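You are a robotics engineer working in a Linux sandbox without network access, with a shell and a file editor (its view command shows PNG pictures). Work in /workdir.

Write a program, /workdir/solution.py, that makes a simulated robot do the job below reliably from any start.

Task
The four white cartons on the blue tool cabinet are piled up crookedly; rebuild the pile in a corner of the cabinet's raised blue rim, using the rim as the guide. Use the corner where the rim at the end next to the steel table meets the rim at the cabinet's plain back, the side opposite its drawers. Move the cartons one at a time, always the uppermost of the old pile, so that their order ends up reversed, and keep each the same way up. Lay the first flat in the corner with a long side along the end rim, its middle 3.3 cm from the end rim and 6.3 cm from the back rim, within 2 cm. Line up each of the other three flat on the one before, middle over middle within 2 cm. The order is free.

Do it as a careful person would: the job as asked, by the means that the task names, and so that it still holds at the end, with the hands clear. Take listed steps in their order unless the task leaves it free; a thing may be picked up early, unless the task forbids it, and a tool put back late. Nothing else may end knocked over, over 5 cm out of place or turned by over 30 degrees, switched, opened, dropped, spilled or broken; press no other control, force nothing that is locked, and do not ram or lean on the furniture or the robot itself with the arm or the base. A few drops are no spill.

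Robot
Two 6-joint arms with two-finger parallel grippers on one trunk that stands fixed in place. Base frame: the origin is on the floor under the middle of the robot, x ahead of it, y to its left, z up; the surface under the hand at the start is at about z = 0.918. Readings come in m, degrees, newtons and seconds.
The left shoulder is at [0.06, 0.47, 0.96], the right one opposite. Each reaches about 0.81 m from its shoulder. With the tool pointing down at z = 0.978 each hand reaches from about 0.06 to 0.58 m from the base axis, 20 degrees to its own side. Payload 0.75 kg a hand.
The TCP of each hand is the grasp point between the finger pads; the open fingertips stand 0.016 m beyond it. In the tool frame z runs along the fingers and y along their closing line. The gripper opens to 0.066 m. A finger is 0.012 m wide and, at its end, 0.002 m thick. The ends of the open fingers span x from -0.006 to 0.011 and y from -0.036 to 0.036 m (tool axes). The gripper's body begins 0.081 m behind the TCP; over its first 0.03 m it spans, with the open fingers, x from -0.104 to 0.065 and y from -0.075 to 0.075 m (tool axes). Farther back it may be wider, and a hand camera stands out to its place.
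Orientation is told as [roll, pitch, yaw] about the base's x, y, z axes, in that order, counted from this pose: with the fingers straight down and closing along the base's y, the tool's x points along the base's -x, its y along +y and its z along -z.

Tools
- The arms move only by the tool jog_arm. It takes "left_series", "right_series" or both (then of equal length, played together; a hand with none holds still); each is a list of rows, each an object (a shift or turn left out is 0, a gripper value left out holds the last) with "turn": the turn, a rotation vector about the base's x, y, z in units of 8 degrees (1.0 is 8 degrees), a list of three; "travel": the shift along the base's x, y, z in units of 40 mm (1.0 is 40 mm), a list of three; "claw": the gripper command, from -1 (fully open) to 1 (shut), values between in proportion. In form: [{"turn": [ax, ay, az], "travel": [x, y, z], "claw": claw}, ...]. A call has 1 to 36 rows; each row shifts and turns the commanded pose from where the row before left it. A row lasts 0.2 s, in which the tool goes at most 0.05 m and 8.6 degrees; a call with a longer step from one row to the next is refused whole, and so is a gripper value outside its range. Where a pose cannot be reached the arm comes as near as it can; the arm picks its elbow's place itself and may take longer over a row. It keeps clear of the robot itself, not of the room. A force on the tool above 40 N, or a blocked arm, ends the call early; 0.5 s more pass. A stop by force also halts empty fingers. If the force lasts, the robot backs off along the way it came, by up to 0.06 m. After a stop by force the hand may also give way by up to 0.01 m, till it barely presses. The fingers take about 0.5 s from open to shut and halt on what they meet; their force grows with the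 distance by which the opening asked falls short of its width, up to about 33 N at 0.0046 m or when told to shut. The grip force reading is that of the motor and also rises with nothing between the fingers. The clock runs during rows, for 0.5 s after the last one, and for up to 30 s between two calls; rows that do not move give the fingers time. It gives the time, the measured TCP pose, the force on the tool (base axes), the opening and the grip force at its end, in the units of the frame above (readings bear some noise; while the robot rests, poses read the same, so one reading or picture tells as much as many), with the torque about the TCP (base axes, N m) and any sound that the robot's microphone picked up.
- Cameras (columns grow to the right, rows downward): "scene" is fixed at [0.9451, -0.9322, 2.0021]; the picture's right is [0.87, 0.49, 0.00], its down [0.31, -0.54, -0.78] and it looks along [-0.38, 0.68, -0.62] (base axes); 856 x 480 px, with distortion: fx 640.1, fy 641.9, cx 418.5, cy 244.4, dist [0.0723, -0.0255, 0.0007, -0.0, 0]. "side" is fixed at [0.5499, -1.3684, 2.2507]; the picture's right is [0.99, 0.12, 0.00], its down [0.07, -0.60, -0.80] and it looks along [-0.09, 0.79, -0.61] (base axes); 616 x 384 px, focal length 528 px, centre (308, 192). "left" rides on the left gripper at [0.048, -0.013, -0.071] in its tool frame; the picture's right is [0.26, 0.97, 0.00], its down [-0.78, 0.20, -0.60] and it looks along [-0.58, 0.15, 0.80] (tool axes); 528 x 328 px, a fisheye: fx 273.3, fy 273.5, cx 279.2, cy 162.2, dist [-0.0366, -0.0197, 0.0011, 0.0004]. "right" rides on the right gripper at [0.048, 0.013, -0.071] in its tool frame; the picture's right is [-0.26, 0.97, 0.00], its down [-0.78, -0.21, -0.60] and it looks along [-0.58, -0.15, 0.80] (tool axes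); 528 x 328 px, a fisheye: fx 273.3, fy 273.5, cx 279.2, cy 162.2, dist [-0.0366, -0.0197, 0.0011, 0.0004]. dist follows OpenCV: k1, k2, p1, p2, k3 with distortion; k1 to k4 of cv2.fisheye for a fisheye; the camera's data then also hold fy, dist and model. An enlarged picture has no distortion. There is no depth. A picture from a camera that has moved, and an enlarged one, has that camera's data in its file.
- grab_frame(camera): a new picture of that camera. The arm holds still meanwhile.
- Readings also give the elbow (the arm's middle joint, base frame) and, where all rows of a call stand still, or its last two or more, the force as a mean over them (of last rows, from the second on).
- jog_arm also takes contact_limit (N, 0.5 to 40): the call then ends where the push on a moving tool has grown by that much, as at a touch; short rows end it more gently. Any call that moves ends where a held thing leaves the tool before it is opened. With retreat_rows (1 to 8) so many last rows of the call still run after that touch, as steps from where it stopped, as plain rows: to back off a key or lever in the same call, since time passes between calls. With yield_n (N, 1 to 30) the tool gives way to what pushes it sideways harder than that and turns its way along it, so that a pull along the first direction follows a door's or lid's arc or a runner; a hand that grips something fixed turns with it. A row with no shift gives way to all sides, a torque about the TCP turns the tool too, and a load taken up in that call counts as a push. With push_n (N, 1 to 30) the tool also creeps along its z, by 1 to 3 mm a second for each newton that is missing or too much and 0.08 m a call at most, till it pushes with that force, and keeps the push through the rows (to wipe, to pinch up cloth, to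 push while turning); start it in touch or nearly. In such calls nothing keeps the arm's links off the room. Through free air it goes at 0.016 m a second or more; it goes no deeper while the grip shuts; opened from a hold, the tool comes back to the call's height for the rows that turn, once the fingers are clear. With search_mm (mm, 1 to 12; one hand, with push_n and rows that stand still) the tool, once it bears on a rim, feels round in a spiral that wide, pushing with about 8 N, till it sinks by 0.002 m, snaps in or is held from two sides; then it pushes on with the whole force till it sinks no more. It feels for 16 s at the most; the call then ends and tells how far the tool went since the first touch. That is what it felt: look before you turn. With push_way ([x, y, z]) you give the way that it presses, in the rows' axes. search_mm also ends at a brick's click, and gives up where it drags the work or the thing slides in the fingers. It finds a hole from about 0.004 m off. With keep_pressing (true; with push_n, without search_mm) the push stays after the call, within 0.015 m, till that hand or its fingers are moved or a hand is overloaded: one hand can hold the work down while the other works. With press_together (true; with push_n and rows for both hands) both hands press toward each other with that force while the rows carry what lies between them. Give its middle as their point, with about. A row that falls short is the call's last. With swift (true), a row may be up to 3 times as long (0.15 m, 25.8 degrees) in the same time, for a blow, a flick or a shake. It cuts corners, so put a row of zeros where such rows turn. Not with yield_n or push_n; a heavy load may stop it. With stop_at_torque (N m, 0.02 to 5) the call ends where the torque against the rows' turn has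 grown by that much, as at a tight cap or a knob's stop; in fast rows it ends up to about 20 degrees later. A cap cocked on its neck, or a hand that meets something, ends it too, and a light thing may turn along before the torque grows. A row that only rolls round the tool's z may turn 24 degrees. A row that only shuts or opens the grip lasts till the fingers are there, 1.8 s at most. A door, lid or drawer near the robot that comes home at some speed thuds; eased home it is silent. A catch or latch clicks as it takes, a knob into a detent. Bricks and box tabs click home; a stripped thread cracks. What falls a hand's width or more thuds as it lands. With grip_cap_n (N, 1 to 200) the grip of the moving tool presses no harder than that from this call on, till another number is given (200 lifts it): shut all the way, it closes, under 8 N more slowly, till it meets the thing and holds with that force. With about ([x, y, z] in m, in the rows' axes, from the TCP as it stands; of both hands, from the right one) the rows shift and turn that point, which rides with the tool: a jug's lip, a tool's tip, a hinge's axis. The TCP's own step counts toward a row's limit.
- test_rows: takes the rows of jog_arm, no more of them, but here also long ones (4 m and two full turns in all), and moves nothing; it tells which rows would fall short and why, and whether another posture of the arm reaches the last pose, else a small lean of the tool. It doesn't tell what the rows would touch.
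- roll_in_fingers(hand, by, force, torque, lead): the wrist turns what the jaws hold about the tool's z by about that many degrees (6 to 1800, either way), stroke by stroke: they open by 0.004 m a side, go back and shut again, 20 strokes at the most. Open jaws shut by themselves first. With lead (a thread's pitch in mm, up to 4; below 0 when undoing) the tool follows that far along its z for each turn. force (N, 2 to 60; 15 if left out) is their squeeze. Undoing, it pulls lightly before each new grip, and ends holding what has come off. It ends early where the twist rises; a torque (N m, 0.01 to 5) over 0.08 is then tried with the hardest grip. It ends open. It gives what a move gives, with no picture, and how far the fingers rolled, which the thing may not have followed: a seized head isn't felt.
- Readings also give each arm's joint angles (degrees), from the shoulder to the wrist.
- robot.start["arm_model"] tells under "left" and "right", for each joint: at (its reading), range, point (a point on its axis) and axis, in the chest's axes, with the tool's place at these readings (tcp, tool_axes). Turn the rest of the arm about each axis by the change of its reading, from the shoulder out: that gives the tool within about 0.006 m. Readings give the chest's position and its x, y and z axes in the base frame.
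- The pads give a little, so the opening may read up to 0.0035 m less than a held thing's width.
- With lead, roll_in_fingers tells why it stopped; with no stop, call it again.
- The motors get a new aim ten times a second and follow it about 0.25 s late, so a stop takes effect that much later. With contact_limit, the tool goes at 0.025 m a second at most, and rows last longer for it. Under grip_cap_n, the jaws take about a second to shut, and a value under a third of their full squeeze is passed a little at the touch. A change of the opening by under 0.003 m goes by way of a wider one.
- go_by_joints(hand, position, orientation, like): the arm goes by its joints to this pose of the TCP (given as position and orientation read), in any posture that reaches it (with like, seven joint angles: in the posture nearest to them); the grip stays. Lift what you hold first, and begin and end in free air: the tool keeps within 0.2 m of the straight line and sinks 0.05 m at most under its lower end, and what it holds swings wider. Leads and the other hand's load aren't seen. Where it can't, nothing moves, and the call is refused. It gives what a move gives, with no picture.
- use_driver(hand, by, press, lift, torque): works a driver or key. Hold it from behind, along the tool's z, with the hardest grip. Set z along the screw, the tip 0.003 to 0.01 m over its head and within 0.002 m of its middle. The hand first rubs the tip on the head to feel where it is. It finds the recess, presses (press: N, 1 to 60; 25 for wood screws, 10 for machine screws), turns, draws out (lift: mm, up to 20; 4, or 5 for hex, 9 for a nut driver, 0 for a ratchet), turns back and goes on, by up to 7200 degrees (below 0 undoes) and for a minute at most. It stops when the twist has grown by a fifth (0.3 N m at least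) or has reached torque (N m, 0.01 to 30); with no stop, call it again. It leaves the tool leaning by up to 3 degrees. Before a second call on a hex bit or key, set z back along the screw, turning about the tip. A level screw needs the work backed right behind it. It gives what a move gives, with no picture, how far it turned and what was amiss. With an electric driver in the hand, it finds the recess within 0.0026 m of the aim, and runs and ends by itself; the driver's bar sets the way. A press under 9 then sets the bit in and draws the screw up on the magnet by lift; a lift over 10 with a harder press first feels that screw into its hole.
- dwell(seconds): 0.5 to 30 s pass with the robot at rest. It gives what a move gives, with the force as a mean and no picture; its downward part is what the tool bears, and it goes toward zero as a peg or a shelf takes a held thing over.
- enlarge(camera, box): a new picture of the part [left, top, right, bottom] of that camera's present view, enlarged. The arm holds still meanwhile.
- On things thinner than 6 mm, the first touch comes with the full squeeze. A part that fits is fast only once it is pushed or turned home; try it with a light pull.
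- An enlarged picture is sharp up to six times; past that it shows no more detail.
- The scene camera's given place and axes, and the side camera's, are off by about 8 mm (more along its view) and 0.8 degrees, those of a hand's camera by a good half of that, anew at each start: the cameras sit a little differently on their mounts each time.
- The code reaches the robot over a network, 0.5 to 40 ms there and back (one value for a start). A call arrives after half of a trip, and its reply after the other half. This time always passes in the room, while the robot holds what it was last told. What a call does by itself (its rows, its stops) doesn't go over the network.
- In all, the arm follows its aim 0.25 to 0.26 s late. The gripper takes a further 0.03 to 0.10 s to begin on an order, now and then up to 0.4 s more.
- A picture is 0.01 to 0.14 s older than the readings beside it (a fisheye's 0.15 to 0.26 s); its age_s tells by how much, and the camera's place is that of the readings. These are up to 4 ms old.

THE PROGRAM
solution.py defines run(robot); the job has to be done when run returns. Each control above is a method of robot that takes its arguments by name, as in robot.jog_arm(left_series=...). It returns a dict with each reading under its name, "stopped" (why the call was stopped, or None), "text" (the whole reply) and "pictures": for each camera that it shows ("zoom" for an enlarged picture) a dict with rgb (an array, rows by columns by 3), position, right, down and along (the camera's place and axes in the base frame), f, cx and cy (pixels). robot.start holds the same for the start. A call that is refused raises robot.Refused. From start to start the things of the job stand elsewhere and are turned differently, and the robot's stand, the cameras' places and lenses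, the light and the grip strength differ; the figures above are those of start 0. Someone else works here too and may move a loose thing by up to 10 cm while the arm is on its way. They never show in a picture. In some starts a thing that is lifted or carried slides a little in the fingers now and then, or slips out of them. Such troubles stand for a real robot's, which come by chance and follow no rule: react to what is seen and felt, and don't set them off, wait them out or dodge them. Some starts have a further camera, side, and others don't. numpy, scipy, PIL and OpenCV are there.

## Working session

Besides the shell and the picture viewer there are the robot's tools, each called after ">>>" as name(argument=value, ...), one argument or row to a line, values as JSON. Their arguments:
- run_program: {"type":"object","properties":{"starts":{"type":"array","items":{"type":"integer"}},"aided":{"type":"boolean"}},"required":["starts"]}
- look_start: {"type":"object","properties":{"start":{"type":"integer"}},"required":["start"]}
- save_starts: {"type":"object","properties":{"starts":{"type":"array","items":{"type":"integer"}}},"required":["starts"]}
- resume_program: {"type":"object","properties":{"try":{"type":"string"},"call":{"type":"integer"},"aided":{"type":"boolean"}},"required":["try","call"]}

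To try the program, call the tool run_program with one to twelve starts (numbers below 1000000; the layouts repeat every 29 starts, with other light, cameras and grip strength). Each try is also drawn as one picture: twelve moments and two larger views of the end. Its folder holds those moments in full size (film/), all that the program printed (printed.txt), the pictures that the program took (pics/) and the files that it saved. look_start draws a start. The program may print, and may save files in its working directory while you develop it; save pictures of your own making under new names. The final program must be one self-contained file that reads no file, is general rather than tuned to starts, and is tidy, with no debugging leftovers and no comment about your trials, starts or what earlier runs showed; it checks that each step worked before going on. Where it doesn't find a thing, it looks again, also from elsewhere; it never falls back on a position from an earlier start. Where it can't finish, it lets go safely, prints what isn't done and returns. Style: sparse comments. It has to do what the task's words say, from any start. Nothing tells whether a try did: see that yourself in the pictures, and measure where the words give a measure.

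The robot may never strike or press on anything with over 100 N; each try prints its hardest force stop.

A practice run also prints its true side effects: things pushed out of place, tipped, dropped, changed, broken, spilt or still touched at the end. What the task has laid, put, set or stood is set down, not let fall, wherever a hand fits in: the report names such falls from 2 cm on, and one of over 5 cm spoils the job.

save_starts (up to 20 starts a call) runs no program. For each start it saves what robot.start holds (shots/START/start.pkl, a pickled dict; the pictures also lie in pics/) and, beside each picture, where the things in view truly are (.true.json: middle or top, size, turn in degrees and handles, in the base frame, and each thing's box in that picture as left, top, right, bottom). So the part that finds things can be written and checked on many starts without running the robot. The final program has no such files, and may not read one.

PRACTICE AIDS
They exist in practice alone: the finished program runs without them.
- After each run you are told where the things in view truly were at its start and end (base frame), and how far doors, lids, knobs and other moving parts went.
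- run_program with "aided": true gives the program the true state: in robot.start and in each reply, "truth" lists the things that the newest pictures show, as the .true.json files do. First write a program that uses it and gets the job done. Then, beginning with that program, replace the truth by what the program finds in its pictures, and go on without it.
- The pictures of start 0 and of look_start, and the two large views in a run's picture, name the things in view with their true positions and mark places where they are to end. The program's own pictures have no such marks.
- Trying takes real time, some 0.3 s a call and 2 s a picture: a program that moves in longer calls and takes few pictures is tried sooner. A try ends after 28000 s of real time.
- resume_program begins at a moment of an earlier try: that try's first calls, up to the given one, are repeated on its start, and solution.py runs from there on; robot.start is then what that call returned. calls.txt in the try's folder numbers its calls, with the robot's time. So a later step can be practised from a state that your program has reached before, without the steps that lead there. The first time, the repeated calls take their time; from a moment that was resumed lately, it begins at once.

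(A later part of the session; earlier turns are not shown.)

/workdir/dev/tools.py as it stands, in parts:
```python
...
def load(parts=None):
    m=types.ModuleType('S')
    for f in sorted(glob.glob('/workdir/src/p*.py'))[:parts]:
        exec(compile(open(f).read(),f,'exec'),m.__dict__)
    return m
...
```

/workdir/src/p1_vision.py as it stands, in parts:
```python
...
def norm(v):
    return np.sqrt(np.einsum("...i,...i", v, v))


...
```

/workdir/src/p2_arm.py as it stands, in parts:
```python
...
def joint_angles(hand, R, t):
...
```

```bash
cd /workdir && sed -n 330,610p src/p1_vision.py; cat dev/t_plan.py dev/tools.py
```

```text
def scene_samples(views, cabinet, cartons):
    found = []
    for view in views:
        points, along, blue_side, line = cabinet.rim_lines(view.camera.pose()[1])
        found.append(Samples(view, cabinet, points, along, blue_side, BLUE_EDGE, line, 0.0008, cartons))
        found += [carton_samples(view, c, cabinet, [o for o in cartons if o is not c]) for c in cartons]
    return [s for s in found if len(s.uv)]


def finger_samples(view, tool, gap):
    s = np.linspace(0.04, 0.96, 40)[:, None]
    parts = []
    for side in (-1, 1):
        for a, b, outward in ((FINGER_TIP, FINGER_BACK, EX + EY), (FINGER_TIP_FAR, FINGER_ROOT_FAR, -EX),
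                              (FINGER_TIP, FINGER_TIP_FAR, EZ)):
            parts.append([(a + s * (b - a) + EY * gap / 2) * [1, side, 1], np.tile((b - a) * [1, side, 1], (len(s), 1)),
                          np.tile(outward * [1, side, 1], (len(s), 1)), np.full(len(s), len(parts))])
    points, along, outward, line = (np.concatenate(column) for column in zip(*parts))
    R = tool.pose()[0]
    return [Samples(view, tool, tool.to_room(points), along @ R.T, outward @ R.T, LIGHT_ON_DARK, line, 0.0002)]


class Fit:
    """Moves frames, each within its spread, till the model's edges lie on those in the pictures."""

    def __init__(self, sampler, spreads):
        self.sampler = sampler
        self.frames = list(spreads)
        self.sigma = np.maximum(np.concatenate([spreads[f] for f in self.frames]), 1e-7)
        self.origin = [(f.R.copy(), f.t.copy()) for f in self.frames]
        self.x = np.zeros(len(self.sigma))
        self.matches = []

    def apply(self, x):
        self.x = x
        for frame, (R, t), step in zip(self.frames, self.origin, (x * self.sigma).reshape(-1, 6)):
            frame.R, frame.t = turn(step[3:]) @ R, t + step[:3]
        return self

    def search(self, tries=40, width=24.0, seed=0):
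        """Coarse alignment from many random starts; gives the distinct outcomes, best first."""
        samples = self.sampler()
        size = len(self.x)
        if not samples:
            return [self.x]
        J = [(s.jacobian(self.frames) * self.sigma).astype(np.float32) for s in samples]
        across = [np.einsum("ni,nij->nj", s.normal, j) for s, j in zip(samples, J)]
        X = np.random.default_rng(seed).normal(size=(tries, size)) * min(1.0, width / 24)
        X[0] = 0
        for w in np.geomspace(width, 2.5, 10):
            H, g, score = np.tile(np.eye(size), (tries, 1, 1)), -(X + self.x), 0.0
            for s, j, a in zip(samples, J, across):
                uv = s.uv + (j @ X.T).transpose(2, 0, 1)
                d, ahead, behind = (s.view.edge_distance(uv + k * 1.5 * s.normal, s.normal, s.kind) for k in (0, 1, -1))
                trust = s.weight * np.where(s.kind == ANY_EDGE, 0.4, 1) * s.view.in_picture(uv, 0)
                pull = trust / (1 + (d / w) ** 2) ** 2 / (w / 2) ** 2
                H += (a.T * pull[:, None]) @ a
                g += (pull * d * np.clip((behind - ahead) / 3, -1, 1)) @ a
                score += (trust / (1 + (d / (1.5 + s.sigma)) ** 2)).sum(1)
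            X += np.linalg.solve(H, g[..., None])[..., 0]
        X += self.x
        everything = np.concatenate(across)
        best = []
        for x in X[np.argsort(0.5 * (X ** 2).sum(1) - score)]:
            if all(np.percentile(np.abs(everything @ (x - other)), 90) > 3 for other in best):
                best.append(x)
        return best

    def refine(self, reaches=(6, 4, 3, 2.5)):
        size = len(self.x)
        for reach in reaches:
            samples = self.sampler()
            if not samples:
                self.matches = []
                return self
            J = np.concatenate([np.einsum("ni,nij->nj", s.normal, s.jacobian(self.frames)) for s in samples]) * self.sigma
            found = [s.view.edge_offsets(s.uv, s.normal, s.kind, reach + s.sigma) for s in samples]
            offset, strength = (np.concatenate(column) for column in zip(*found))
            sigma = np.concatenate([s.sigma for s in samples])
            trust = strength * np.concatenate([s.weight for s in samples])
            step = np.zeros(size)
            for slack in (reach / 2, reach / 4, 0.0, 0.0):
                width = np.hypot(sigma, slack)
                weight = trust / (1 + ((offset - J @ step) / (1.5 * width)) ** 2) ** 2 / width ** 2
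                H = np.eye(size) + (J.T * weight) @ J
                step = np.linalg.solve(H, J.T @ (weight * offset) - self.x)
            self.apply(self.x + step)
        hit = (np.abs(offset - J @ step) < 0.5 + 1.5 * sigma) * strength
        self.matches = list(zip(samples, np.split(hit, np.cumsum([len(s.uv) for s in samples])[:-1])))
        return self

    def merit(self):
        gain = sum((s.weight * np.where(s.kind == ANY_EDGE, 0.6 * (hit - 0.2), hit - 0.4)).sum() for s, hit in self.matches)
        return gain - 0.5 * (self.x ** 2).sum()

    def solve(self, tries=40, keep=3, width=24.0):
        outcomes = []
        for x in self.search(tries, width)[:keep]:
            self.apply(x).apply(self.search(4, 8.0)[0]).refine((5, 3))
            outcomes.append((self.merit(), self.x))
        return self.apply(max(outcomes, key=lambda o: o[0])[1]).refine((3, 2.5))

    def support(self, owner, view=None):
        """Share of an object's edges in sight that were found, and how many samples that rests on."""
        parts = [(s.weight * np.where(s.kind == ANY_EDGE, 0.5, 1), hit) for s, hit in self.matches
                 if s.owner is owner and view in (None, s.view)]
        total = sum(w.sum() for w, _ in parts)
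        return (sum(w @ hit for w, hit in parts) / total if total else 0.0), sum(len(w) for w, _ in parts)

    def shows(self, owner, views, least, unseen):
        """The best support among the views that hold at least so many of an object's samples."""
        return max((share for share, count in (self.support(owner, view) for view in views) if count >= least), default=unseen)


def widening(fits, quality):
    """Tries one (fit, tries, width) after another till the quality is good; keeps the best if that will do."""
    outcomes = []
    for fit, tries, width in fits:
        outcomes.append((quality(fit.solve(tries, 3, width)), len(outcomes), fit, fit.x))
        fit.apply(0 * fit.x)
        if outcomes[-1][0] > 0.85:
            break
    best, _, fit, x = max(outcomes, key=lambda outcome: outcome[0] - 0.05 * outcome[1])
    if best > 0.6:
        fit.apply(x)
    return best > 0.6


def grid(*axes):
    return np.stack(np.meshgrid(*axes, indexing="ij"), -1).reshape(-1, len(axes))


def surface(size, centre=(0, 0, 0), step=0.02):
    points = grid(*[np.linspace(-1, 1, 2 + int(side / step)) for side in size])
    return points[np.abs(points).max(1) > 0.999] * size / 2 + centre


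def edge_match(view, points, along, inward, kind, slack, boxes=()):
    """How well each model point lies on a like edge (0 to 1) given slack metres, and whether it is in sight."""
    uv, seen = view.sees(points, boxes)
    normal = unit(view.project(points + 1e-4 * along)[0] - uv)[..., ::-1] * [1, -1]
    normal *= np.where(((view.project(points + 1e-4 * inward)[0] - uv) * normal).sum(-1) < 0, -1, 1)[..., None]
    width = 1 + slack * view.focal[0] / norm(points - view.camera.pose()[1])
    return 1 / (1 + (view.edge_distance(uv, normal, kind) / width) ** 2), seen


def guess_cabinet(views):
    """The pose, with the back toward the robot, at which the rim's outline lies best on blue edges."""
    best = (-np.inf, None)
    for step, shifts, yaws in ((0.03, grid(np.arange(0.3, 0.9, 0.03), np.arange(-0.5, 0.8, 0.03)), np.arange(-30, 31, 6)),
                               (0.01, grid(*[np.arange(-0.04, 0.041, 0.01)] * 2), np.arange(-6, 7, 2))):
        x, y, yaw = best[1] or (0, 0, 0)
        for angle in yaw + yaws * DEG:
            cabinet = Cabinet(0, 0, angle)
            points, along, blue_side, _ = cabinet.rim_lines(EZ, 0.05)
            points = points + np.c_[shifts + [x, y], np.zeros(len(shifts))][:, None]
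            score = sum(np.multiply(*edge_match(view, points, along, blue_side, BLUE_EDGE, step / 2)).sum(1) for view in views)
            best = max(best, (score.max(), (*(shifts[score.argmax()] + [x, y]), angle)), key=lambda b: b[0])
        best = (-np.inf, best[1])
    return Cabinet(*best[1])


def light_level(view, cabinet):
    """The grey above which a pixel is not mat."""
    points = cabinet.to_room(np.c_[grid(*[np.linspace(-0.48, 0.48, 25)] * 2) * MAT, np.zeros(625)])
    uv, seen = view.sees(points)
    return 1.35 * np.median(view.grey[view.pixel(uv[seen])]) + 15 if seen.any() else 0.0


UPRIGHT, ON_SIDE, ON_END = np.eye(3), turn(EX * np.pi / 2), turn(EY * np.pi / 2)
FLAT_LIES = (UPRIGHT, ON_SIDE, ON_END)
LEANING_LIES = [turn(axis * angle * DEG) @ lie
                for axis, lie in ((EX, UPRIGHT), (EY, UPRIGHT), (EY, ON_SIDE)) for angle in (22, 45, 68)]


def up_axis(R):
    """The carton's own axis that points most nearly up."""
    i = np.abs(R[2]).argmax()
    return np.eye(3)[i] * np.sign(R[2, i])


def tilt_of(R):
    return np.arccos(min(1.0, np.abs(R[2]).max()))


def levelled(R):
    return turn(unit(np.cross(R @ up_axis(R), EZ)) * tilt_of(R)) @ R


def half_height(R):
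    return np.abs(R[2]) @ CARTON / 2


def freedom(carton, metres, degrees):
    """The spread of a carton at rest: one that lies flat can only slide and swivel."""
    if tilt_of(carton.R) < 0.1 * DEG:
        return spread((metres, metres, 0), (0, 0, degrees))
    return spread(metres, degrees)


def guess_carton(views, cabinet, others, lie, floor, spots, step, count):
    """The likeliest distinct poses for one more carton that lies like this at the height of floor, over these spots."""
    centres = np.c_[spots, np.full(len(spots), floor + half_height(lie))]
    centres = centres[cabinet.over_mat(centres, 0.01)]
    for other in others:
        centres = centres[other.distance(centres) > 0.012]
    core = grid(*[(-0.009, 0.009)] * 3)
    in_sight = np.zeros(len(centres), bool)
    light = np.ones(len(centres), bool)
    for view in views:
        uv, seen = view.sees(centres[:, None] + core, others)
        in_sight |= seen.any(1)
        light &= (seen & (view.grey[view.pixel(uv)] < light_level(view, cabinet))).mean(1) < 0.6
    centres = centres[in_sight & light]
    if not len(centres):
        return []
    yaws = np.arange(0, 180, 7.5) * DEG if tilt_of(lie) < DEG else np.arange(0, 360, 12) * DEG
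    scores = np.zeros((len(yaws), len(centres)))
    for score, yaw in zip(scores, yaws):
        R = turn(EZ * yaw) @ lie
        for view in views:
            points, inward, kind, shown = carton_edges(view, R, centres, SPARSE_EDGES, cabinet, others)
            match, seen = edge_match(view, points, SPARSE_EDGES[1] @ R.T, inward, kind, step / 3, shrunk(others))
            score += (shown * seen * np.where(kind == ANY_EDGE, 0.7 * (match - 0.25), match - 0.3)).sum(1)
    found = []
    while len(found) < count and scores.max() > 0:
        i, j = np.unravel_index(scores.argmax(), scores.shape)
        found.append(Box(CARTON, turn(EZ * yaws[i]) @ lie, centres[j]))
        scores[np.outer(np.abs(np.sin(yaws - yaws[i])) < 0.2, norm(centres - centres[j]) < 0.015)] = 0
    return found


def fit_carton(views, cabinet, others, guesses, free=False):
    """Each guess refined, as (merit, support, carton), best first."""
    outcomes = []
    for guess in guesses:
        carton = Box(CARTON, guess.R, guess.t)
        fit = Fit(lambda: [s for s in (carton_samples(v, carton, cabinet, others) for v in views) if len(s.uv)],
                  {carton: spread(0.005, 8) if free else freedom(carton, 0.006, 6)})
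        fit.apply(fit.search(8, 12.0)[0]).refine((5, 3, 2.5))
        outcomes.append((fit.merit(), fit.support(carton)[0], carton))
    return sorted(outcomes, key=lambda o: -o[0])


def around(centre, radius, step):
    offsets = grid(*[np.arange(-radius, radius + step / 2, step)] * 2)
    return centre[:2] + offsets[norm(offsets) <= radius + step / 2]


def find_cartons(views, cabinet, others, lie, floor, spots, step, count=3):
    return fit_carton(views, cabinet, others, guess_carton(views, cabinet, others, lie, floor, spots, step, count))


def find_under(views, cabinet, others, top, count):
    """A pile of so many cartons from this one down."""
    pile = [top] + [Box(CARTON, top.R, top.t - EZ * CARTON[2] * i) for i in range(1, count)]
    for i in 2 * list(range(1, count)):
        found = find_cartons(views, cabinet, others + pile[:i] + pile[i + 1:], UPRIGHT, pile[i].t[2] - CARTON[2] / 2,
                             around(top.t, 0.02, 0.004), 0.004, 4)
        pile[i] = max([(0.0, 0.0, pile[i]), *found], key=lambda f: f[0] - (norm(f[2].t[:2] - top.t[:2]) / 0.018) ** 4)[2]
    return pile


def take_pose(carton, seen):
    """Moves a carton to where one was seen, by the least turn that looks the same."""
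    alike = (seen.R * signs for signs in ((1, 1, 1), (1, -1, -1), (-1, 1, -1), (-1, -1, 1)))
    carton.R, carton.t = max(alike, key=lambda R: (R * carton.R).sum()), seen.t.copy()


def labels(views, carton, others):
    """The print on each long side in sight, as a unit vector; read backward, it is the print upside down."""
    x, z = np.meshgrid(np.linspace(-0.042, 0.042, 57), np.linspace(-0.014, 0.014, 29))
    for view, side in itertools.product(views, (-1, 1)):
        points = carton.to_room(np.stack([side * x, np.full_like(x, side * CARTON[1] / 2), z], -1))
        uv, seen = view.sees(points, shrunk(others))
        if side * unit(carton.to_local(view.camera.pose()[1]))[1] > 0.25 and seen.mean() > 0.9:
            grey = map_coordinates(view.grey, [uv[..., 1], uv[..., 0]], order=1, mode="nearest")
            ink = gaussian_filter(grey_closing(grey, (13, 3)) - grey, (1.5, 2.5)).ravel()
            yield unit(ink - ink.mean())
from dev.tools import *
import time
S=load()
for s in map(int,sys.argv[1:]):
    t0=time.time(); print(s,' '.join(dry(S,offline(S,s))),'%.0fs'%(time.time()-t0),flush=True)
import sys,pickle,json,glob,cv2,numpy as np,importlib.util,types
sys.path.insert(0,'/workdir')
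def load(parts=None):
    m=types.ModuleType('S')
    for f in sorted(glob.glob('/workdir/src/p*.py'))[:parts]:
        exec(compile(open(f).read(),f,'exec'),m.__dict__)
    return m
def fmt(v,s='%6.1f'): return ' '.join(s%x for x in np.ravel(v))
def draw(view,fit=None,samples=None,scale=1,gamma=0.8):
    im=(255*(view.rgb[:,:,::-1]/255.)**gamma).astype(np.uint8)
    im=cv2.resize(im,None,fx=scale,fy=scale,interpolation=cv2.INTER_CUBIC)
    ms=fit.matches if fit else [(s,np.ones(len(s.uv))) for s in samples]
    for s,hit in ms:
        if s.view is view:
            for uv,h,k in zip(s.uv,hit,s.kind):
                c=(0,0,255) if h<0.2 else [(0,255,0),(0,200,255),(255,255,0)][k]
                cv2.circle(im,tuple(np.rint(((uv+.5)*scale-.5)*4).astype(int)),4,c,-1,cv2.LINE_AA,2)
    return im
def sheet(ims,cols,name,width=None):
    h=max(i.shape[0] for i in ims);w=max(i.shape[1] for i in ims)
    c=np.zeros((h*((len(ims)+cols-1)//cols),w*cols,3),np.uint8)
    for n,i in enumerate(ims): c[n//cols*h:n//cols*h+i.shape[0],n%cols*w:n%cols*w+i.shape[1]]=i
    if width: c=cv2.resize(c,None,fx=width/c.shape[1],fy=width/c.shape[1],interpolation=cv2.INTER_AREA)
    cv2.imwrite('/workdir/view/'+name,c)
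def label(im,t): cv2.putText(im,str(t),(5,18),0,0.55,(0,255,255),2); return im
def start(s): return pickle.load(open(f'/workdir/shots/{s}/start.pkl','rb'))
def things(s):
    t=[]
    for f in glob.glob(f'/workdir/shots/{s}/pics/*.true.json'): t+=json.load(open(f))['things']
    return t
def truth(S,t,cab=None):
    c={tuple(x['centre']):x for x in t if 'carton' in x['name']}
    top=([x['top'] for x in t if x['name']=='tool cabinet top'] or [cab])[0]
    return S.Cabinet(top[0],top[1],0),[S.Box(S.CARTON,S.turn(S.EZ*np.radians(x['yaw']+90)),x['centre']) for x in sorted(c.values(),key=lambda x:x['centre'][2])]
def camframe(S,p): return S.Frame(np.array([p['right'],p['down'],p['along']]).T,p['position'])

def gripinfo(S,g,R):
    up=S.up_axis(R); return '%.0f/%.0f/%.0f/%.0f'%(np.degrees(np.arctan2(-g.R[0,:,0]@up,-g.R[0,:,2]@up)),1000*g.pad[0,0]*np.sign(g.R[0,0,0]),np.degrees(np.arcsin(g.R[0,:,2]@g.across[0])),1000*g.approach(R)[0][0])
def lie(S,R):
    u=S.up_axis(R); return 'E' if u[0] else 'S' if u[1] else 'U' if u[2]>0 else 'D'
class Rb: pass
def put(S,a,p):
    a.reading=p; a.q=S.joint_angles(a.hand,p.R,p.t); a.tool.R,a.tool.t=a.pose_at(a.q)
def dry(S,J,limit=12):
    """Plans the rest of the job offline."""
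    sc=J.scene; out=[]
    for a in J.arms: put(S,a,S.parking(a))
    try:
      while J.finished()<4 and len(out)<limit:
        c,g=J.next_move()
        mv=S.plan_move(sc,c,g,4*3**J.moves[c]); J.moves[c]+=1
        if mv is None:
            pp=S.plan_push(sc,c)
            if pp is None: J.make_room(c); out.append('ROOM'); continue
            a,poses,way=pp; S.route(a,poses[0],sc.obstacles()); c.t=c.t+way
            out.append('PUSH%s(%.0f,%.0f)'%(a.hand[0].upper(),*way[:2]*1000)); continue
        a,gr,tg=mv
        for o in J.arms:
            if o is not a: put(S,o,S.parking(o))
        b1=a.joints_for(gr.on(c).R,gr.on(c).t)[2]*57.3; b2=a.joints_for(gr.on(tg).R,gr.on(tg).t)[2]*57.3
        fin=g is not None and S.norm(tg.t-g.t)<1e-6
        out.append('%s%s(%d,%d)%s'%(a.hand[0].upper(),gripinfo(S,gr,c.R),b1,b2,';' if fin else '>'+lie(S,tg.R)))
        S.route(a,S.raised(a,gr.on(c,S.HOVER),0),sc.obstacles())
        put(S,a,gr.on(c)); c.attach(a.tool); a.load=c; put(S,a,S.raised(a,a.tool,S.LIFT))
        S.route(a,S.raised(a,J.holding(a,tg,0),S.LIFT),sc.obstacles(c))
        a.let_go(); c.R,c.t=tg.R,tg.t; put(S,a,S.raised(a,gr.on(tg,S.HOVER),0)); S.route(a,S.parking(a),sc.obstacles())
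        J.laid.discard(c); J.to_clear=[o for o in J.to_clear if o is not c]
        if fin: J.laid.add(c)
    except (S.Trouble,S.Halt) as e: out.append(repr(e))
    return out
def offline(S,s):
    rb=Rb(); rb.start=start(s); J=S.Job(rb)
    J.scene.cabinet,old=truth(S,things(s),{23:[.55,.28],38:[.55,.23]}.get(s)); J.scene.order=old[::-1]
    return J
```

```bash
cd /workdir && ls runs | tail -30; for s in 50 40 45; do echo == $s; grep -n "TROUBLE\|!!" runs/012_start$s*/dbg.txt | cut -c1-170; done; ./py dev/t_plan.py $(seq 0 28)
```

```text
008_start5
009_start10
009_start2
009_start26
010_start1
010_start26
010_start3
010_start4
010_start6
010_start7
010_start8
010_start9
011_start2
011_start21
011_start24
011_start26
011_start4
011_start5
011_start6
011_start7
012_start30
012_start31
012_start34
012_start38
012_start40
012_start42
012_start45
012_start49
012_start50
012_start53
== 50
31:[ 26  43.4] TROUBLE a carton has left the fingers
95:[ 88 156.1] TROUBLE a carton has left the fingers
186:[180 326.9] !! jog_arm None | time_s: 326.9 / left_position: [0.4139, 0.032, 1.0423] / left_orientation: [2.6, -36.6, -10.1] / left_contact_force: [-9.0, 16.5, -6.6] 
187:[180 326.9] TROUBLE a carton has left the fingers
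250:[239 440.2] !! jog_arm None | time_s: 440.2 / left_position: [0.4137, 0.0287, 1.0811] / left_orientation: [2.4, -46.8, -2.5] / left_contact_force: [-8.3, 20.8, -7.7] 
251:[239 440.2] TROUBLE a carton has left the fingers
274:[255 497.0] !! jog_arm stopped in row 8 (left hand): the force on the tool passed its limit at 40 N (the readings are from after the stop); the commanded pose is now 
275:[255 497.0] TROUBLE the left arm was stopped in row 8 (left hand): the force on the tool passed its limit at 40 N (the readings are from after the stop); the commande
== 40
57:[ 61  86.8] TROUBLE a carton has left the fingers
137:[128 242.6] TROUBLE a carton has left the fingers
198:[189 349.9] TROUBLE the fingers do not line up with the carton
200:[191 352.4] !! jog_arm stopped in row 3 (left hand): the force on the tool passed its limit at 46 N (the readings are from after the stop); the commanded pose is now 
201:[191 352.4] TROUBLE the left arm was stopped in row 3 (left hand): the force on the tool passed its limit at 46 N (the readings are from after the stop); the commande
233:[212 388.4] TROUBLE a carton has left the fingers
== 45
31:[ 26  47.1] TROUBLE a carton has left the fingers
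95:[ 88 158.5] !! jog_arm None | time_s: 158.5 / left_position: [0.1199, 0.3727, 1.1684] / left_orientation: [-2.3, -1.8, 0.6] / left_contact_force: [-0.2, -0.1, -0.1] / 
96:[ 88 158.5] TROUBLE a carton has left the fingers
192:[186 336.6] TROUBLE a carton has left the fingers
383:[397 668.2] TROUBLE a carton has left the fingers
419:[429 738.3] !! jog_arm stopped in row 6 (left hand): the force on the tool passed its limit at 40 N (the readings are from after the stop); the commanded pose is now 
420:[429 738.3] TROUBLE the left arm was stopped in row 6 (left hand): the force on the tool passed its limit at 40 N (the readings are from after the stop); the commande
422:[430 739.7] !! jog_arm stopped in row 3 (left hand): the force on the tool passed its limit at 40 N (the readings are from after the stop); the commanded pose is now 
423:[430 739.7] TROUBLE the left arm was stopped in row 3 (left hand): the force on the tool passed its limit at 40 N (the readings are from after the stop); the commande
0 L25/0/0/15(77,51); L30/0/0/21(87,50); L35/0/0/21(100,47); L45/0/0/21(110,48); 1s
1 L45/10/0/15(70,36); L50/10/0/21(69,36); L50/0/-5/21(88,38); L20/0/0/21(55,72)>U R45/0/0/21(43,70); 2s
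2 L45/10/-5/15(68,36); L50/10/-5/21(65,36); L55/10/-5/21(91,35); L20/0/0/21(50,52)>U R45/10/0/21(38,65); 4s
3 R35/0/0/15(52,94); R20/0/0/21(52,83); R25/0/0/21(49,80); R10/0/0/15(46,62); 2s
4 L35/0/0/21(46,48)>U R30/0/0/15(44,88); L40/0/0/21(51,49)>U R35/0/0/21(49,88); L30/0/0/21(55,52)>U R40/0/0/21(46,87); L25/0/0/21(50,47)>U R40/0/0/21(45,82); 3s
5 R50/0/0/15(44,89); R35/0/0/21(51,79); R35/0/5/21(39,79); R20/-20/5/21(35,60); 4s
6 L45/10/0/15(79,36); R50/10/0/21(41,83); L50/0/-5/21(100,38); R45/10/5/21(35,76); 2s
7 L35/0/0/15(45,73); L35/0/0/21(47,70); L25/0/0/21(47,58); L25/0/0/21(51,50); 0s
8 R50/0/5/15(36,105); R40/0/0/21(49,94); R50/0/5/21(30,99); R40/0/0/21(46,84); 4s
9 L50/0/0/15(47,38); L50/0/-5/21(44,44); L50/0/-5/21(69,38); L35/0/0/21(44,55)>U R40/0/0/21(34,66); 3s
10 R50/10/5/15(36,106); R40/0/0/21(43,94); L40/0/0/21(49,58)>U R40/0/0/21(46,89); R45/0/0/21(46,87); 4s
11 L40/0/0/15(48,60); L45/0/0/21(46,59); L35/0/0/21(62,47); L30/-20/-5/21(54,39); 2s
12 L40/0/0/15(50,75); L40/0/0/21(50,72); L30/0/0/21(53,61); L25/0/0/21(48,50); 0s
13 L45/0/0/15(70,42); L45/0/0/21(65,38); L50/0/0/21(89,35); L15/0/0/21(55,60)>U R40/0/0/21(46,72); 2s
14 L25/0/0/15(80,51); L30/0/0/21(90,50); L35/0/0/21(102,47); L45/0/0/21(113,48); 1s
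15 L20/0/0/15(50,89); L15/0/0/21(53,82); L15/0/0/21(59,77); L15/0/0/21(64,70); 1s
16 L50/10/0/15(45,40); R50/20/0/21(31,84); L50/0/-5/21(66,38); L40/0/0/21(45,56)>U R40/0/0/21(34,66); 3s
17 L35/0/0/15(49,73); L35/0/0/21(47,70); L20/0/0/21(49,54); L20/-20/0/21(44,41); 1s
18 R55/10/5/15(37,118); R45/0/0/21(45,107); L45/0/0/21(44,72)>U R15/0/0/21(57,65); R45/0/0/21(41,97); 2s
19 R50/10/5/15(34,106); R40/0/0/21(46,94); R55/0/5/21(29,101); R40/0/0/21(43,84); 4s
20 R45/10/0/15(42,88); R35/0/0/21(52,79); R35/0/5/21(40,79); R20/-20/5/21(36,60); 4s
21 L35/0/0/15(51,57); L35/0/0/21(51,53); L35/0/0/21(68,47); L45/0/0/21(76,48); 0s
22 L35/0/0/15(52,57); L35/0/0/21(50,53); L35/0/0/21(70,47); L45/0/0/21(75,48); 1s
23 L45/0/0/15(48,57); L45/0/0/21(43,53); L45/0/0/21(65,48); L45/0/0/21(62,41); 0s
24 L45/0/0/15(80,42); L45/0/0/21(77,38); L50/0/0/21(98,35); L15/0/0/21(67,60)>U R40/0/0/21(46,72); 2s
25 L30/0/0/21(54,56)>U R30/0/0/15(47,92); L25/0/0/21(50,52)>U R30/0/0/21(48,88); L25/0/0/21(65,52)>U R30/0/0/21(48,84); L25/0/0/21(65,52)>U R30/0/0/21(48,78); 5s
26 R65/20/5/15(21,121); R50/20/0/21(34,110); L50/20/0/21(31,49)>U R20/0/0/21(49,87); R50/20/5/21(33,105); 3s
27 R55/20/5/15(29,104); R45/10/0/21(40,92); L45/0/0/21(42,81)>U R40/0/0/21(42,84); R50/10/0/21(40,86); 3s
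28 L35/0/0/21(48,90)>U R20/0/0/15(52,60); R55/10/0/21(32,101); L25/0/0/21(54,82)>U R20/0/0/21(53,77); L25/0/0/21(54,52)>U R30/0/0/21(48,78); 6s
```

```bash
cd /workdir && sed -n 252,290p runs/012_start50*/dbg.txt | cut -c1-210; echo; sed -n 175,203p runs/012_start40*/dbg.txt | cut -c1-210; echo; sed -n 385,430p runs/012_start45*/dbg.txt | cut -c1-210
```

```text
[239 440.2]    follow left by -194 -164 128 miss 78.9 53.5 4.3 rot 0.6 -0.6 -0.2 bend 48 n 2
[240 442.5]    follow left by 0 0 50 miss 1.7 -3.6 -8.7 rot 1.0 0.2 -0.3 bend 34 n 1
[241 444.2] claw -1.0 gap 0.0661
[242 448.2]    follow left by -276 339 42 miss 0.1 2.2 16.2 rot -1.4 -0.7 0.9 bend 88 n 1
[246 448.2] confirm 1.4s 99/249 93/50 97/69 96/92 99/97 | 92/176 66/47 73/73 87/85 97/67 | 100/240 99/100 95/139 98/173 91/195 | 85/107 70/86 67/134 78/159 93/130  vs truth -0.1 0.1 -0.0 yaw -0.9 tilt 0.0/0
[246 448.2] confirm 0.3s 99/249 93/50 97/70 96/92 99/97 | 92/176 70/47 73/73 87/85 97/68 | 100/240 99/100 93/138 98/173 88/195 | 85/107 68/86 70/134 77/159 93/131  vs truth -1.2 0.3 -0.0 yaw -0.9 tilt 0.0/0
[246 448.2] confirm 0.4s 99/249 93/50 97/69 96/92 99/97 | 92/176 64/47 74/73 87/85 97/68 | 100/240 97/99 93/138 98/173 89/195 | 85/107 64/87 70/134 78/159 92/131  vs truth -1.1 1.4 0.0 yaw -0.7 tilt 0.0/0
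[246 448.2] confirm 1.4s 99/249 93/50 97/69 96/92 99/97 | 92/176 64/47 74/73 87/85 97/67 | 100/240 97/99 94/138 98/173 89/195 | 85/107 65/88 71/134 78/159 93/130  vs truth 0.5 0.9 -0.0 yaw -0.1 tilt 0.0/0
[246 448.2]    label 0.75 0.78 U 
[246 448.2] search 32.4s   vs truth 0.5 0.9 -0.0 yaw -0.1 tilt 0.0/0
[246 448.2]   cab 0.490 0.282 0.890 0.5
[246 448.2]    0.335 -0.020 0.910 179.8 U  vs truth -1.1 1.4 0.0 yaw -0.7 tilt 0.0/0
[246 448.2]    0.335 -0.019 0.950 -0.3 U  vs truth -1.2 0.3 -0.0 yaw -0.9 tilt 0.0/0
[246 448.2]    0.335 -0.018 0.990 -179.3 U  vs truth -0.1 0.1 -0.0 yaw -0.9 tilt 0.0/0
[246 448.2]    0.452 0.069 0.910 1.4 U  vs truth 0.5 0.9 -0.0 yaw -0.1 tilt 0.0/0
[246 448.2] PLAN 1.2s #3 left grip 30/-40/-5/15 from 0.452 0.069 0.910 1 U to 0.334 -0.018 1.030 1 U direct
[247 485.9]    follow left by 342 -301 -191 miss -2.9 2.8 -16.9 rot 1.1 1.1 -0.4 bend 54 n 1
[249 486.9] watch 0.3s 100/60 0/0 0/0 0/0 65/63  err -27.7 7.0 -0.4 r -1.5 0.6 1.5  vs truth -41.3 3.3 -0.0 yaw 0.1 tilt 0.0/0
[250 490.1]    follow left by 66 -38 -14 miss 0.2 -1.4 -4.9 rot 0.1 0.3 -0.1 bend 17 n 1
[251 491.5]    follow left by -0 1 5 miss 0.3 0.5 0.7 rot -0.0 -0.3 0.3 bend 18 n 1
[253 492.5] watch 0.3s 99/54 0/0 0/0 0/0 100/91  err -20.7 5.5 -0.1 r -1.4 0.8 1.6  vs truth -9.7 1.5 -0.0 yaw 0.5 tilt 0.0/0
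[254 494.9]    follow left by 25 0 -1 miss -24.0 16.0 -47.8 rot 5.3 5.8 0.1 bend 15 n 1
[255 497.0] !! jog_arm stopped in row 8 (left hand): the force on the tool passed its limit at 40 N (the readings are from after the stop); the commanded pose is now the measured one | time_s: 497.0 / left_posi
[255 497.0] TROUBLE the left arm was stopped in row 8 (left hand): the force on the tool passed its limit at 40 N (the readings are from after the stop); the commanded pose is now the measured one
[255 497.0]    follow left by 24 -16 48 miss -23.6 15.6 -47.8 rot 5.7 6.0 -0.4 bend 13 n 1
[256 499.4]    follow left by -19 19 50 miss 0.3 -0.8 -4.1 rot 0.5 0.5 0.0 bend 25 n 1
[257 503.7]    follow left by -378 302 204 miss 2.9 -0.5 20.3 rot -1.0 -1.4 0.6 bend 87 n 1
[259 503.7] confirm 0.8s 99/249 93/49 97/70 96/92 22/101 | 92/176 65/47 67/73 76/84 28/83  vs truth 0.0 -0.3 -0.0 yaw -0.7 tilt 0.0/0
[259 503.7] confirm 0.1s 99/249 93/51 97/69 97/92 22/101 | 92/176 63/47 70/73 76/84 28/83  vs truth -0.9 -0.2 -0.0 yaw -0.8 tilt 0.0/0
[259 503.7] confirm 0.1s 99/249 95/49 97/69 97/92 22/101 | 92/176 72/43 68/73 78/85 28/83  vs truth -1.7 1.5 0.0 yaw -0.2 tilt 0.0/0
[259 503.7] confirm 0.6s 99/249 95/49 97/69 97/92 98/100 | 92/176 77/37 67/73 81/85 99/81  vs truth 0.1 0.3 -0.0 yaw 0.5 tilt 0.0/0
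[259 503.7] search 1.7s   vs truth 0.1 0.3 -0.0 yaw 0.5 tilt 0.0/0
[259 503.7]   cab 0.490 0.282 0.890 0.5
[259 503.7]    0.335 -0.020 0.910 -179.7 U  vs truth -1.7 1.5 0.0 yaw -0.2 tilt 0.0/0
[259 503.7]    0.335 -0.019 0.950 -0.3 U  vs truth -0.9 -0.2 -0.0 yaw -0.8 tilt 0.0/0
[259 503.7]    0.335 -0.018 0.990 -179.2 U  vs truth 0.0 -0.3 -0.0 yaw -0.7 tilt 0.0/0
[259 503.7]    0.525 0.061 0.910 -4.0 U  vs truth 0.1 0.3 -0.0 yaw 0.5 tilt 0.0/0
[259 503.7] PLAN 0.0s #3 left grip 40/0/0/21 from 0.525 0.061 0.910 -4 U to 0.334 -0.018 1.030 1 U direct
[260 509.9]    follow left by 362 -306 -196 miss -1.7 2.5 -18.6 rot 0.9 1.3 -0.4 bend 53 n 1

[162 318.7]    follow left by 0 0 -15 miss 0.1 -1.4 2.9 rot -0.5 -0.3 0.1 bend 65 n 1
[163 320.4]    follow left by 0 0 -4 miss 0.4 0.0 3.9 rot -0.3 -0.3 -0.1 bend 65 n 1
[164 322.7] claw -1.0 gap 0.0657
[165 325.5]    follow left by -11 11 58 miss -0.0 0.6 -2.5 rot 0.6 0.1 -0.2 bend 63 n 3
[169 326.5]    label 0.74 0.75 U 
[169 326.5] watch 0.6s 88/58 0/0 99/28 100/79 61/73 | 99/210 87/147 92/125 74/196 75/182 | 93/238 98/102 96/86 97/117 94/116  err -0.1 -23.4 1.7 r 1.1 -1.2 -1.6  vs truth -0.4 -0.8 -0.0 yaw -0.7 tilt 0.0/0
[171 326.5] confirm 0.8s 98/191 90/144 97/162 72/150 75/163 | 89/210 99/103 94/110 96/98 96/116  vs truth -3.9 4.2 -2.2 yaw 0.6 tilt 0.6/0
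[171 326.5] PLAN FAIL 1.3s None
[171 326.5] PLAN 0.2s #3 left grip -15/20/5/15 from 0.491 0.038 0.910 1 U to 0.400 0.291 0.910 -180 U RELAY
[172 337.9]    follow left by -63 -123 1 miss -0.3 -0.2 -8.0 rot 3.8 4.6 0.8 bend 3 n 1
[174 338.9] watch 0.1s 77/72 6/10 40/99 99/42 100/121  err -0.3 -25.1 1.8 r 0.3 -1.2 -2.3  vs truth -1.3 -0.6 -0.0 yaw -0.7 tilt 0.0/0
[175 339.8]    follow left by 5 -0 -21 miss -12.5 7.5 18.5 rot 6.0 6.1 2.1 bend 0 n 1
[176 340.7]    follow left by 13 -7 -19 miss -14.7 9.5 5.0 rot 7.5 7.5 2.0 bend 3 n 1
[177 341.6]    follow left by 15 -9 -5 miss -16.1 11.2 10.4 rot 7.5 7.6 2.1 bend 3 n 1
[179 342.6] watch 0.4s 68/66 55/49 56/80 97/25 99/107  err -1.1 -26.1 1.3 r 0.5 -1.2 -2.9  vs truth -2.3 -1.4 -0.0 yaw -1.3 tilt 0.0/0
[180 343.9]    follow left by 16 -11 -8 miss -17.0 12.4 2.4 rot 8.9 8.3 2.1 bend 0 n 1
[181 344.6]    follow left by 17 -12 -2 miss -22.0 17.0 8.3 rot 9.7 9.2 2.5 bend 3 n 1
[182 345.3]    follow left by 22 -17 -8 miss -24.5 19.4 -5.4 rot 11.4 10.8 2.5 bend 3 n 1
[184 346.3] watch 0.1s 96/47 71/81 38/65 94/12 99/104  err -0.6 -26.8 1.6 r 0.3 -1.2 -2.7  vs truth -1.9 -2.9 -0.0 yaw -1.1 tilt 0.0/0
[185 347.4]    follow left by 24 -20 5 miss -27.9 23.6 1.9 rot 11.9 11.3 3.1 bend 2 n 1
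[186 348.1]    follow left by 28 -24 -2 miss -33.4 28.9 -4.8 rot 13.7 13.2 3.2 bend 6 n 1
[187 348.9]    follow left by 33 -29 5 miss -42.5 37.4 -2.7 rot 16.4 15.7 4.0 bend 0 n 1
[189 349.9] watch 0.2s 100/44 94/130 60/33 0/0 99/133  err 1.6 -27.8 1.3 r 0.1 -0.7 -2.4  vs truth -0.3 -3.7 -0.0 yaw -0.4 tilt 0.0/0
[189 349.9] TROUBLE the fingers do not line up with the carton
[190 351.2]    follow left by -26 26 50 miss 10.3 -11.4 -48.2 rot 4.5 4.3 1.2 bend 2 n 1
[191 352.4] !! jog_arm stopped in row 3 (left hand): the force on the tool passed its limit at 46 N (the readings are from after the stop); the commanded pose is now the measured one | time_s: 352.4 / left_posi
[191 352.4] TROUBLE the left arm was stopped in row 3 (left hand): the force on the tool passed its limit at 46 N (the readings are from after the stop); the commanded pose is now the measured one
[191 352.4]    follow left by -314 282 204 miss 304.0 -273.7 -202.0 rot -12.3 29.4 -174.7 bend 6 n 1
[192 354.9]    follow left by -25 25 50 miss 1.3 -0.6 -2.0 rot 0.2 0.2 -0.2 bend 25 n 1

[398 670.5]    follow left by 0 0 50 miss -0.3 1.5 12.5 rot -1.0 -1.0 0.2 bend 40 n 1
[399 672.3] claw -1.0 gap 0.0658
[400 676.6]    follow left by -400 322 44 miss -0.3 3.7 18.2 rot -0.1 -1.3 2.0 bend 90 n 1
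[404 676.6] confirm 1.3s 99/254 98/47 76/75 90/102 99/100 | 96/276 84/37 72/65 94/88 100/72 | 100/148 98/73 98/116 94/158 77/202 | 80/141 97/59 92/105 96/138 92/148  vs truth -1.0 0.3 0.0 yaw -0.3 tilt 0.0/0
[404 676.6] confirm 0.3s 99/254 98/48 75/75 90/102 99/100 | 96/276 90/37 71/65 94/88 100/72 | 100/148 98/75 99/116 94/158 77/202 | 79/141 97/59 93/104 95/138 92/148  vs truth -1.4 1.5 0.0 yaw 0.7 tilt 0.0/0
[404 676.6] confirm 0.3s 99/254 98/50 75/75 90/102 99/100 | 96/276 90/37 72/66 94/88 100/72 | 100/148 96/79 99/116 94/158 77/202 | 79/141 96/59 93/104 95/138 92/148  vs truth -1.1 1.8 0.0 yaw 0.5 tilt 0.0/0
[404 676.6] confirm 1.3s 99/254 98/50 75/75 91/102 99/100 | 96/276 90/37 72/66 94/88 100/72 | 100/148 96/79 99/116 94/158 77/202 | 79/141 96/59 94/104 96/138 94/148  vs truth -0.6 0.5 -0.0 yaw -0.1 tilt 0.0/0
[404 676.6]    label 0.79 0.79 U 
[404 676.6] search 24.6s   vs truth -0.6 0.5 -0.0 yaw -0.1 tilt 0.0/0
[404 676.6]   cab 0.556 0.220 0.890 -0.2
[404 676.6]    0.395 -0.080 0.910 0.3 U  vs truth -1.1 1.8 0.0 yaw 0.5 tilt 0.0/0
[404 676.6]    0.397 -0.076 0.950 0.5 U  vs truth -1.4 1.5 0.0 yaw 0.7 tilt 0.0/0
[404 676.6]    0.397 -0.076 0.990 -179.5 U  vs truth -1.0 0.3 0.0 yaw -0.3 tilt 0.0/0
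[404 676.6]    0.552 0.038 0.910 -0.3 U  vs truth -0.6 0.5 -0.0 yaw -0.1 tilt 0.0/0
[404 676.6] PLAN 0.1s #3 left grip 50/10/-5/21 from 0.552 0.038 0.910 -0 U to 0.397 -0.078 1.030 -0 U direct
[405 705.8]    follow left by 374 -334 -195 miss -2.4 3.7 -6.9 rot -0.3 1.6 -1.7 bend 67 n 1
[407 706.8] watch 0.1s 100/61 0/0 0/0 0/0 100/83  err 12.8 0.6 -2.2 r 2.1 0.9 1.2  vs truth -1.5 1.8 -0.0 yaw -0.4 tilt 0.0/0
[408 708.9]    follow left by 11 -2 -20 miss -1.5 -0.3 -3.0 rot 0.6 -0.1 0.2 bend 65 n 1
[410 709.9] watch 0.1s 82/42 0/0 0/0 0/0 99/109  err 13.0 -0.7 -1.6 r 1.9 0.6 1.4  vs truth -1.6 0.4 -0.0 yaw -0.3 tilt 0.0/0
[410 709.9]    centred -0.4 mm in 0
[411 712.2]    follow left by 7 -0 -15 miss 0.3 -0.0 0.4 rot -0.3 -0.1 -0.2 bend 65 n 1
[411 712.2]    centred -0.5 mm in 0
[412 714.3]    follow left by 7 -0 -15 miss -0.8 0.1 -1.1 rot -0.0 0.2 -0.1 bend 65 n 1
[414 715.3] watch 0.3s 99/15 0/0 0/0 0/0 66/77  err 11.6 -2.0 -0.8 r 1.9 0.9 1.2  vs truth -1.1 0.7 -0.0 yaw -0.4 tilt 0.0/0
[415 717.0]    follow left by 2 2 0 miss -0.4 -0.4 0.4 rot -0.2 -0.0 0.1 bend 65 n 1
[415 717.0]    centred -0.4 mm in 1
[416 718.5] claw 1.0 gap 0.0594
[417 720.6]    follow left by 0 0 30 miss 1.4 -0.4 -7.2 rot 0.6 0.2 0.2 bend 62 n 1
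[419 721.7] watch_load 0.3s 100/23 0/0 0/0 0/0 82/73  err 11.1 -2.4 0.2 r 2.1 1.4 1.4  vs truth -2.7 -0.4 2.0 yaw -0.1 tilt 1.2/1
[420 730.0]    follow left by -155 -116 125 miss 0.1 -4.0 5.7 rot 0.2 -0.5 -0.4 bend 24 n 3
[424 731.0] watch_load 0.6s 100/19 0/0 0/0 84/6 90/73 | 100/76 99/87 99/145 97/164 83/162 | 40/49 80/68 86/122 94/130 84/134  err 11.0 -1.4 -3.1 r 2.0 1.1 0.9  vs truth -1.2 -0.1 0.8 yaw 0.3 tilt 1.7/2
[425 733.6]    follow left by -2 2 -20 miss 0.1 0.7 -6.9 rot 0.7 0.5 -0.1 bend 27 n 1
[426 735.2]    follow left by -0 -1 7 miss 0.2 -0.5 2.5 rot -0.1 -0.4 -0.0 bend 25 n 1
[428 736.2] watch_load 0.1s 100/18 0/0 0/0 100/9 88/72  err 10.9 -1.0 -2.9 r 1.8 0.7 1.4  vs truth -0.7 1.0 -0.1 yaw 0.7 tilt 0.8/0
[429 738.3] !! jog_arm stopped in row 6 (left hand): the force on the tool passed its limit at 40 N (the readings are from after the stop); the commanded pose is now the measured one | time_s: 738.3 / left_posi
[429 738.3] TROUBLE the left arm was stopped in row 6 (left hand): the force on the tool passed its limit at 40 N (the readings are from after the stop); the commanded pose is now the measured one
[429 738.3]    follow left by 0 0 -19 miss -0.4 -0.4 12.1 rot -0.2 0.2 0.2 bend 27 n 1
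[430 739.7] !! jog_arm stopped in row 3 (left hand): the force on the tool passed its limit at 40 N (the readings are from after the stop); the commanded pose is now the measured one | time_s: 739.7 / left_posi
[430 739.7] TROUBLE the left arm was stopped in row 3 (left hand): the force on the tool passed its limit at 40 N (the readings are from after the stop); the commanded pose is now the measured one
[430 739.7]    follow left by 59 129 -100 miss -58.2 -125.4 95.1 rot 0.3 -0.0 0.5 bend 29 n 3
[431 743.8]    follow left by 58 125 -95 miss -2.7 0.1 -3.1 rot 0.1 0.2 0.2 bend 80 n 2
[435 744.8] watch_load 0.5s 75/10 36/28 16/18 0/0 88/88 | 93/80 97/103 99/150 95/207 77/147 | 71/93 78/76 86/132 95/179 85/90  err 13.1 0.6 -1.4 r 1.2 0.2 1.2  vs truth -1.9 2.4 -1.4 yaw 0.8 tilt 0.6/0
[436 747.1]    follow left by 3 -1 -12 miss 0.1 -0.2 0.7 rot -0.4 0.1 -0.1 bend 80 n 1
[438 748.1] watch_load 0.2s 100/9 57/33 92/13 0/0 84/77  err 14.0 4.0 -0.3 r 1.6 -1.0 1.3  vs truth -1.1 5.5 -0.0 yaw 0.7 tilt 1.0/0
[439 750.7]    follow left by 0 0 -18 miss 1.0 0.2 1.8 rot 0.0 -0.3 0.1 bend 81 n 1
[440 752.3]    follow left by 0 0 -4 miss 0.3 -0.3 3.9 rot 0.0 -0.3 -0.3 bend 82 n 1
```

```bash
cd /workdir && cat > dev/t_force.py <<'E'
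from dev.tools import *
rows=[]
for f in sorted(glob.glob('runs/01[0-9]_*/rec.pkl')):
    d=pickle.load(open(f,'rb'))
    for n,k,r in d['log']:
        if n=='jog_arm':
            for h in ('left','right'):
                if h+'_series' in k:
                    rows.append((r[h+'_joint angles'][3],np.linalg.norm(r[h+'_contact_force']),r[h+'_finger_gap'],r[h+'_joint angles'][5],bool(r['stopped'])))
rows=np.array(rows)
for a,b in zip([0,15,20,24,28,32,36,40,45,50,60,80],[15,20,24,28,32,36,40,45,50,60,80,130]):
    m=(rows[:,0]>=a)&(rows[:,0]<b)
    if m.any(): print(a,b,m.sum(),np.percentile(rows[m,1],[50,90,99,100]).round(1),rows[m,4].sum())
E
./py dev/t_force.py
```

```text
0 15 5 [ 9.1 10.3 10.5 10.5] 0.0
15 20 7 [10.3 13.9 16.8 17.1] 1.0
20 24 1 [29. 29. 29. 29.] 1.0
24 28 2 [28.8 28.8 28.8 28.8] 0.0
28 32 4 [13.5 28.2 29.8 29.9] 0.0
32 36 36 [16.7 26.7 31.3 31.4] 0.0
36 40 62 [19.1 29.  32.  32.1] 1.0
40 45 126 [13.3 25.2 34.8 35.9] 2.0
45 50 179 [13.1 22.2 30.2 32.3] 1.0
50 60 579 [10.1 19.9 27.1 31.2] 3.0
60 80 612 [ 7.5 15.9 20.9 22.1] 1.0
80 130 857 [ 4.8 10.3 14.1 20. ] 2.0
```

```bash
cd /workdir && cat > dev/t_sag.py <<'E'
from dev.tools import *
S=load()
X=[]
for n,f in enumerate(sorted(glob.glob('runs/01[0-9]_*/rec.pkl'))):
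    d=pickle.load(open(f,'rb'))
    for hand,q0,q,qt,R,t,by,miss,load_,name in d['mov']:
        if np.linalg.norm(miss)>0.04 or name in('shift',) and by[2]<0: continue
        qa=S.joint_angles(hand,R,t)
        reach=S.UPPER_ARM*np.sin(q[1])+S.FOREARM*np.sin(q[1]+q[2])
        X.append([n,hand=='left',reach,load_,np.linalg.norm(by),*np.degrees(qa-q),*np.degrees(np.sign(q-q0)),np.degrees(q[2]),*(miss*1000)])
X=np.array(X)
np.set_printoptions(precision=2,suppress=True,linewidth=200)
L=X[X[:,4]>0.12]
for a,b in zip([-.2,0.1,0.2,0.3,0.4,0.45,0.5,0.55],[.1,.2,.3,.4,.45,.5,.55,.62]):
    m=(L[:,2]>=a)&(L[:,2]<b)
    if m.any(): print(a,b,m.sum(),'mean',L[m,5:11].mean(0),'sd',L[m,5:11].std(0),'miss',L[m,-3:].mean(0),L[m,-3:].std(0))
print('per start lift sag at reach>0.4')
for n in np.unique(X[:,0]):
    m=(X[:,0]==n)&(X[:,2]>0.4)&(X[:,1]==1)
    if m.any(): print(n,m.sum(),X[m,5:11].mean(0),X[m,5:11].std(0))
E
./py dev/t_sag.py
```

```text
-0.2 0.1 6 mean [ 1.35 -0.93  4.17 -0.59 -1.81  1.66] sd [1.21 0.4  1.82 0.48 0.83 1.18] miss [-0.25  2.15 17.37] [1.53 2.79 4.22]
0.1 0.2 164 mean [-0.08 -0.32  1.69  0.05 -0.82 -0.02] sd [1.08 0.49 1.68 0.59 0.93 1.09] miss [0.1  0.16 9.5 ] [1.23 1.7  6.52]
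0.2 0.3 31 mean [-0.53  0.08  0.03  0.72 -0.55 -0.64] sd [0.56 0.69 0.47 0.76 0.7  0.87] miss [-0.46  0.96 -3.07] [0.86 1.66 4.89]
0.3 0.4 37 mean [-0.16 -0.38 -0.14  0.5  -0.2  -0.5 ] sd [0.36 0.79 0.79 0.75 0.84 0.75] miss [-0.12  0.53  0.38] [1.28 1.96 8.19]
0.4 0.45 48 mean [-0.11 -0.33 -0.38  0.19 -0.   -0.22] sd [0.22 1.1  0.72 0.39 0.54 0.5 ] miss [0.29 1.03 0.58] [2.65 3.01 9.23]
0.45 0.5 55 mean [ 0.04 -0.44 -0.69  0.09  0.1  -0.01] sd [0.29 0.99 1.35 0.68 1.03 0.59] miss [ 0.24  0.57 -6.11] [2.73 2.78 8.89]
0.5 0.55 111 mean [ 0.01 -0.52 -0.71 -0.06  0.01  0.06] sd [0.25 1.18 2.07 0.61 1.61 0.64] miss [ 0.22 -0.05 -7.38] [3.05 3.04 9.01]
0.55 0.62 34 mean [ 0.1  -0.72 -0.26 -0.24 -0.18  0.24] sd [0.23 2.32 4.71 0.58 3.06 0.97] miss [-0.55  0.23 -6.39] [1.59 3.04 9.11]
per start lift sag at reach>0.4
0.0 53 [ 0.07 -0.49 -1.62 -0.18  0.81  0.37] [0.16 0.44 0.58 0.4  0.27 0.4 ]
1.0 8 [-0.25  1.2  -4.71 -0.22  2.26  0.92] [0.14 0.32 0.64 0.23 0.31 0.49]
3.0 6 [-0.13 -0.2  -1.46  0.45  0.61 -0.28] [0.06 0.05 0.22 0.19 0.15 0.19]
4.0 5 [ 0.01  0.3  -1.09  0.07  0.52 -0.21] [0.05 0.18 0.56 0.1  0.27 0.19]
5.0 35 [ 0.18 -0.45 -1.14 -0.13  0.3   0.18] [0.18 0.32 0.47 0.32 0.38 0.29]
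7.0 51 [-0.12  0.06 -2.21  0.04  1.08 -0.05] [0.17 0.45 0.65 0.58 0.31 0.59]
8.0 17 [ 0.04  0.2  -2.6  -0.36  1.19  0.71] [0.13 0.43 1.31 0.33 0.51 0.65]
9.0 35 [ 0.03 -0.05 -2.29 -0.03  1.18  0.21] [0.21 0.39 0.55 0.41 0.28 0.48]
10.0 24 [ 0.11 -0.84  0.13 -0.24 -0.74  0.14] [0.26 0.56 0.78 0.45 0.93 0.28]
11.0 8 [-0.49  1.21 -4.27  0.06  2.15  0.19] [0.25 0.38 1.   0.85 0.59 0.89]
12.0 25 [-0.27 -0.77 -1.05  0.5  -0.06 -0.43] [0.12 0.6  0.84 0.25 1.03 0.31]
14.0 12 [ 0.07  0.2  -2.63 -0.11  1.22  0.47] [0.13 0.29 1.11 0.21 0.47 0.56]
15.0 30 [ 0.16 -0.53 -1.69 -0.2   0.75  0.29] [0.2  0.37 0.45 0.33 0.36 0.28]
16.0 37 [ 0.05 -0.54 -1.32  0.05  0.58  0.12] [0.2  0.82 1.6  0.46 0.53 0.73]
17.0 65 [-0.   -0.11  0.02  0.24  0.04 -0.3 ] [0.24 1.3  1.4  0.74 0.97 0.65]
19.0 42 [-0.1  -0.45 -0.09  0.35  0.17 -0.18] [0.21 1.14 1.18 0.56 0.71 0.54]
20.0 88 [ 0.13 -0.92  2.25 -0.06 -3.16 -0.11] [0.41 3.8  8.58 1.04 9.15 0.82]
21.0 40 [-0.07  0.33 -1.27  0.13  0.84 -0.35] [0.23 1.05 1.42 0.44 0.53 0.94]
22.0 46 [ 0.21 -0.53  0.25 -0.22 -0.47  0.56] [0.23 1.47 1.8  0.8  1.17 0.98]
23.0 7 [ 0.29 -1.33 -0.78 -0.34  0.02  0.44] [0.11 0.36 0.62 0.13 0.35 0.22]
24.0 57 [ 0.09 -1.38  0.8  -0.04 -0.69 -0.14] [0.18 0.9  1.73 0.46 1.28 0.53]
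25.0 29 [ 0.18 -0.86  0.29  0.11 -0.2   0.1 ] [0.21 0.66 0.86 0.24 0.36 0.61]
```

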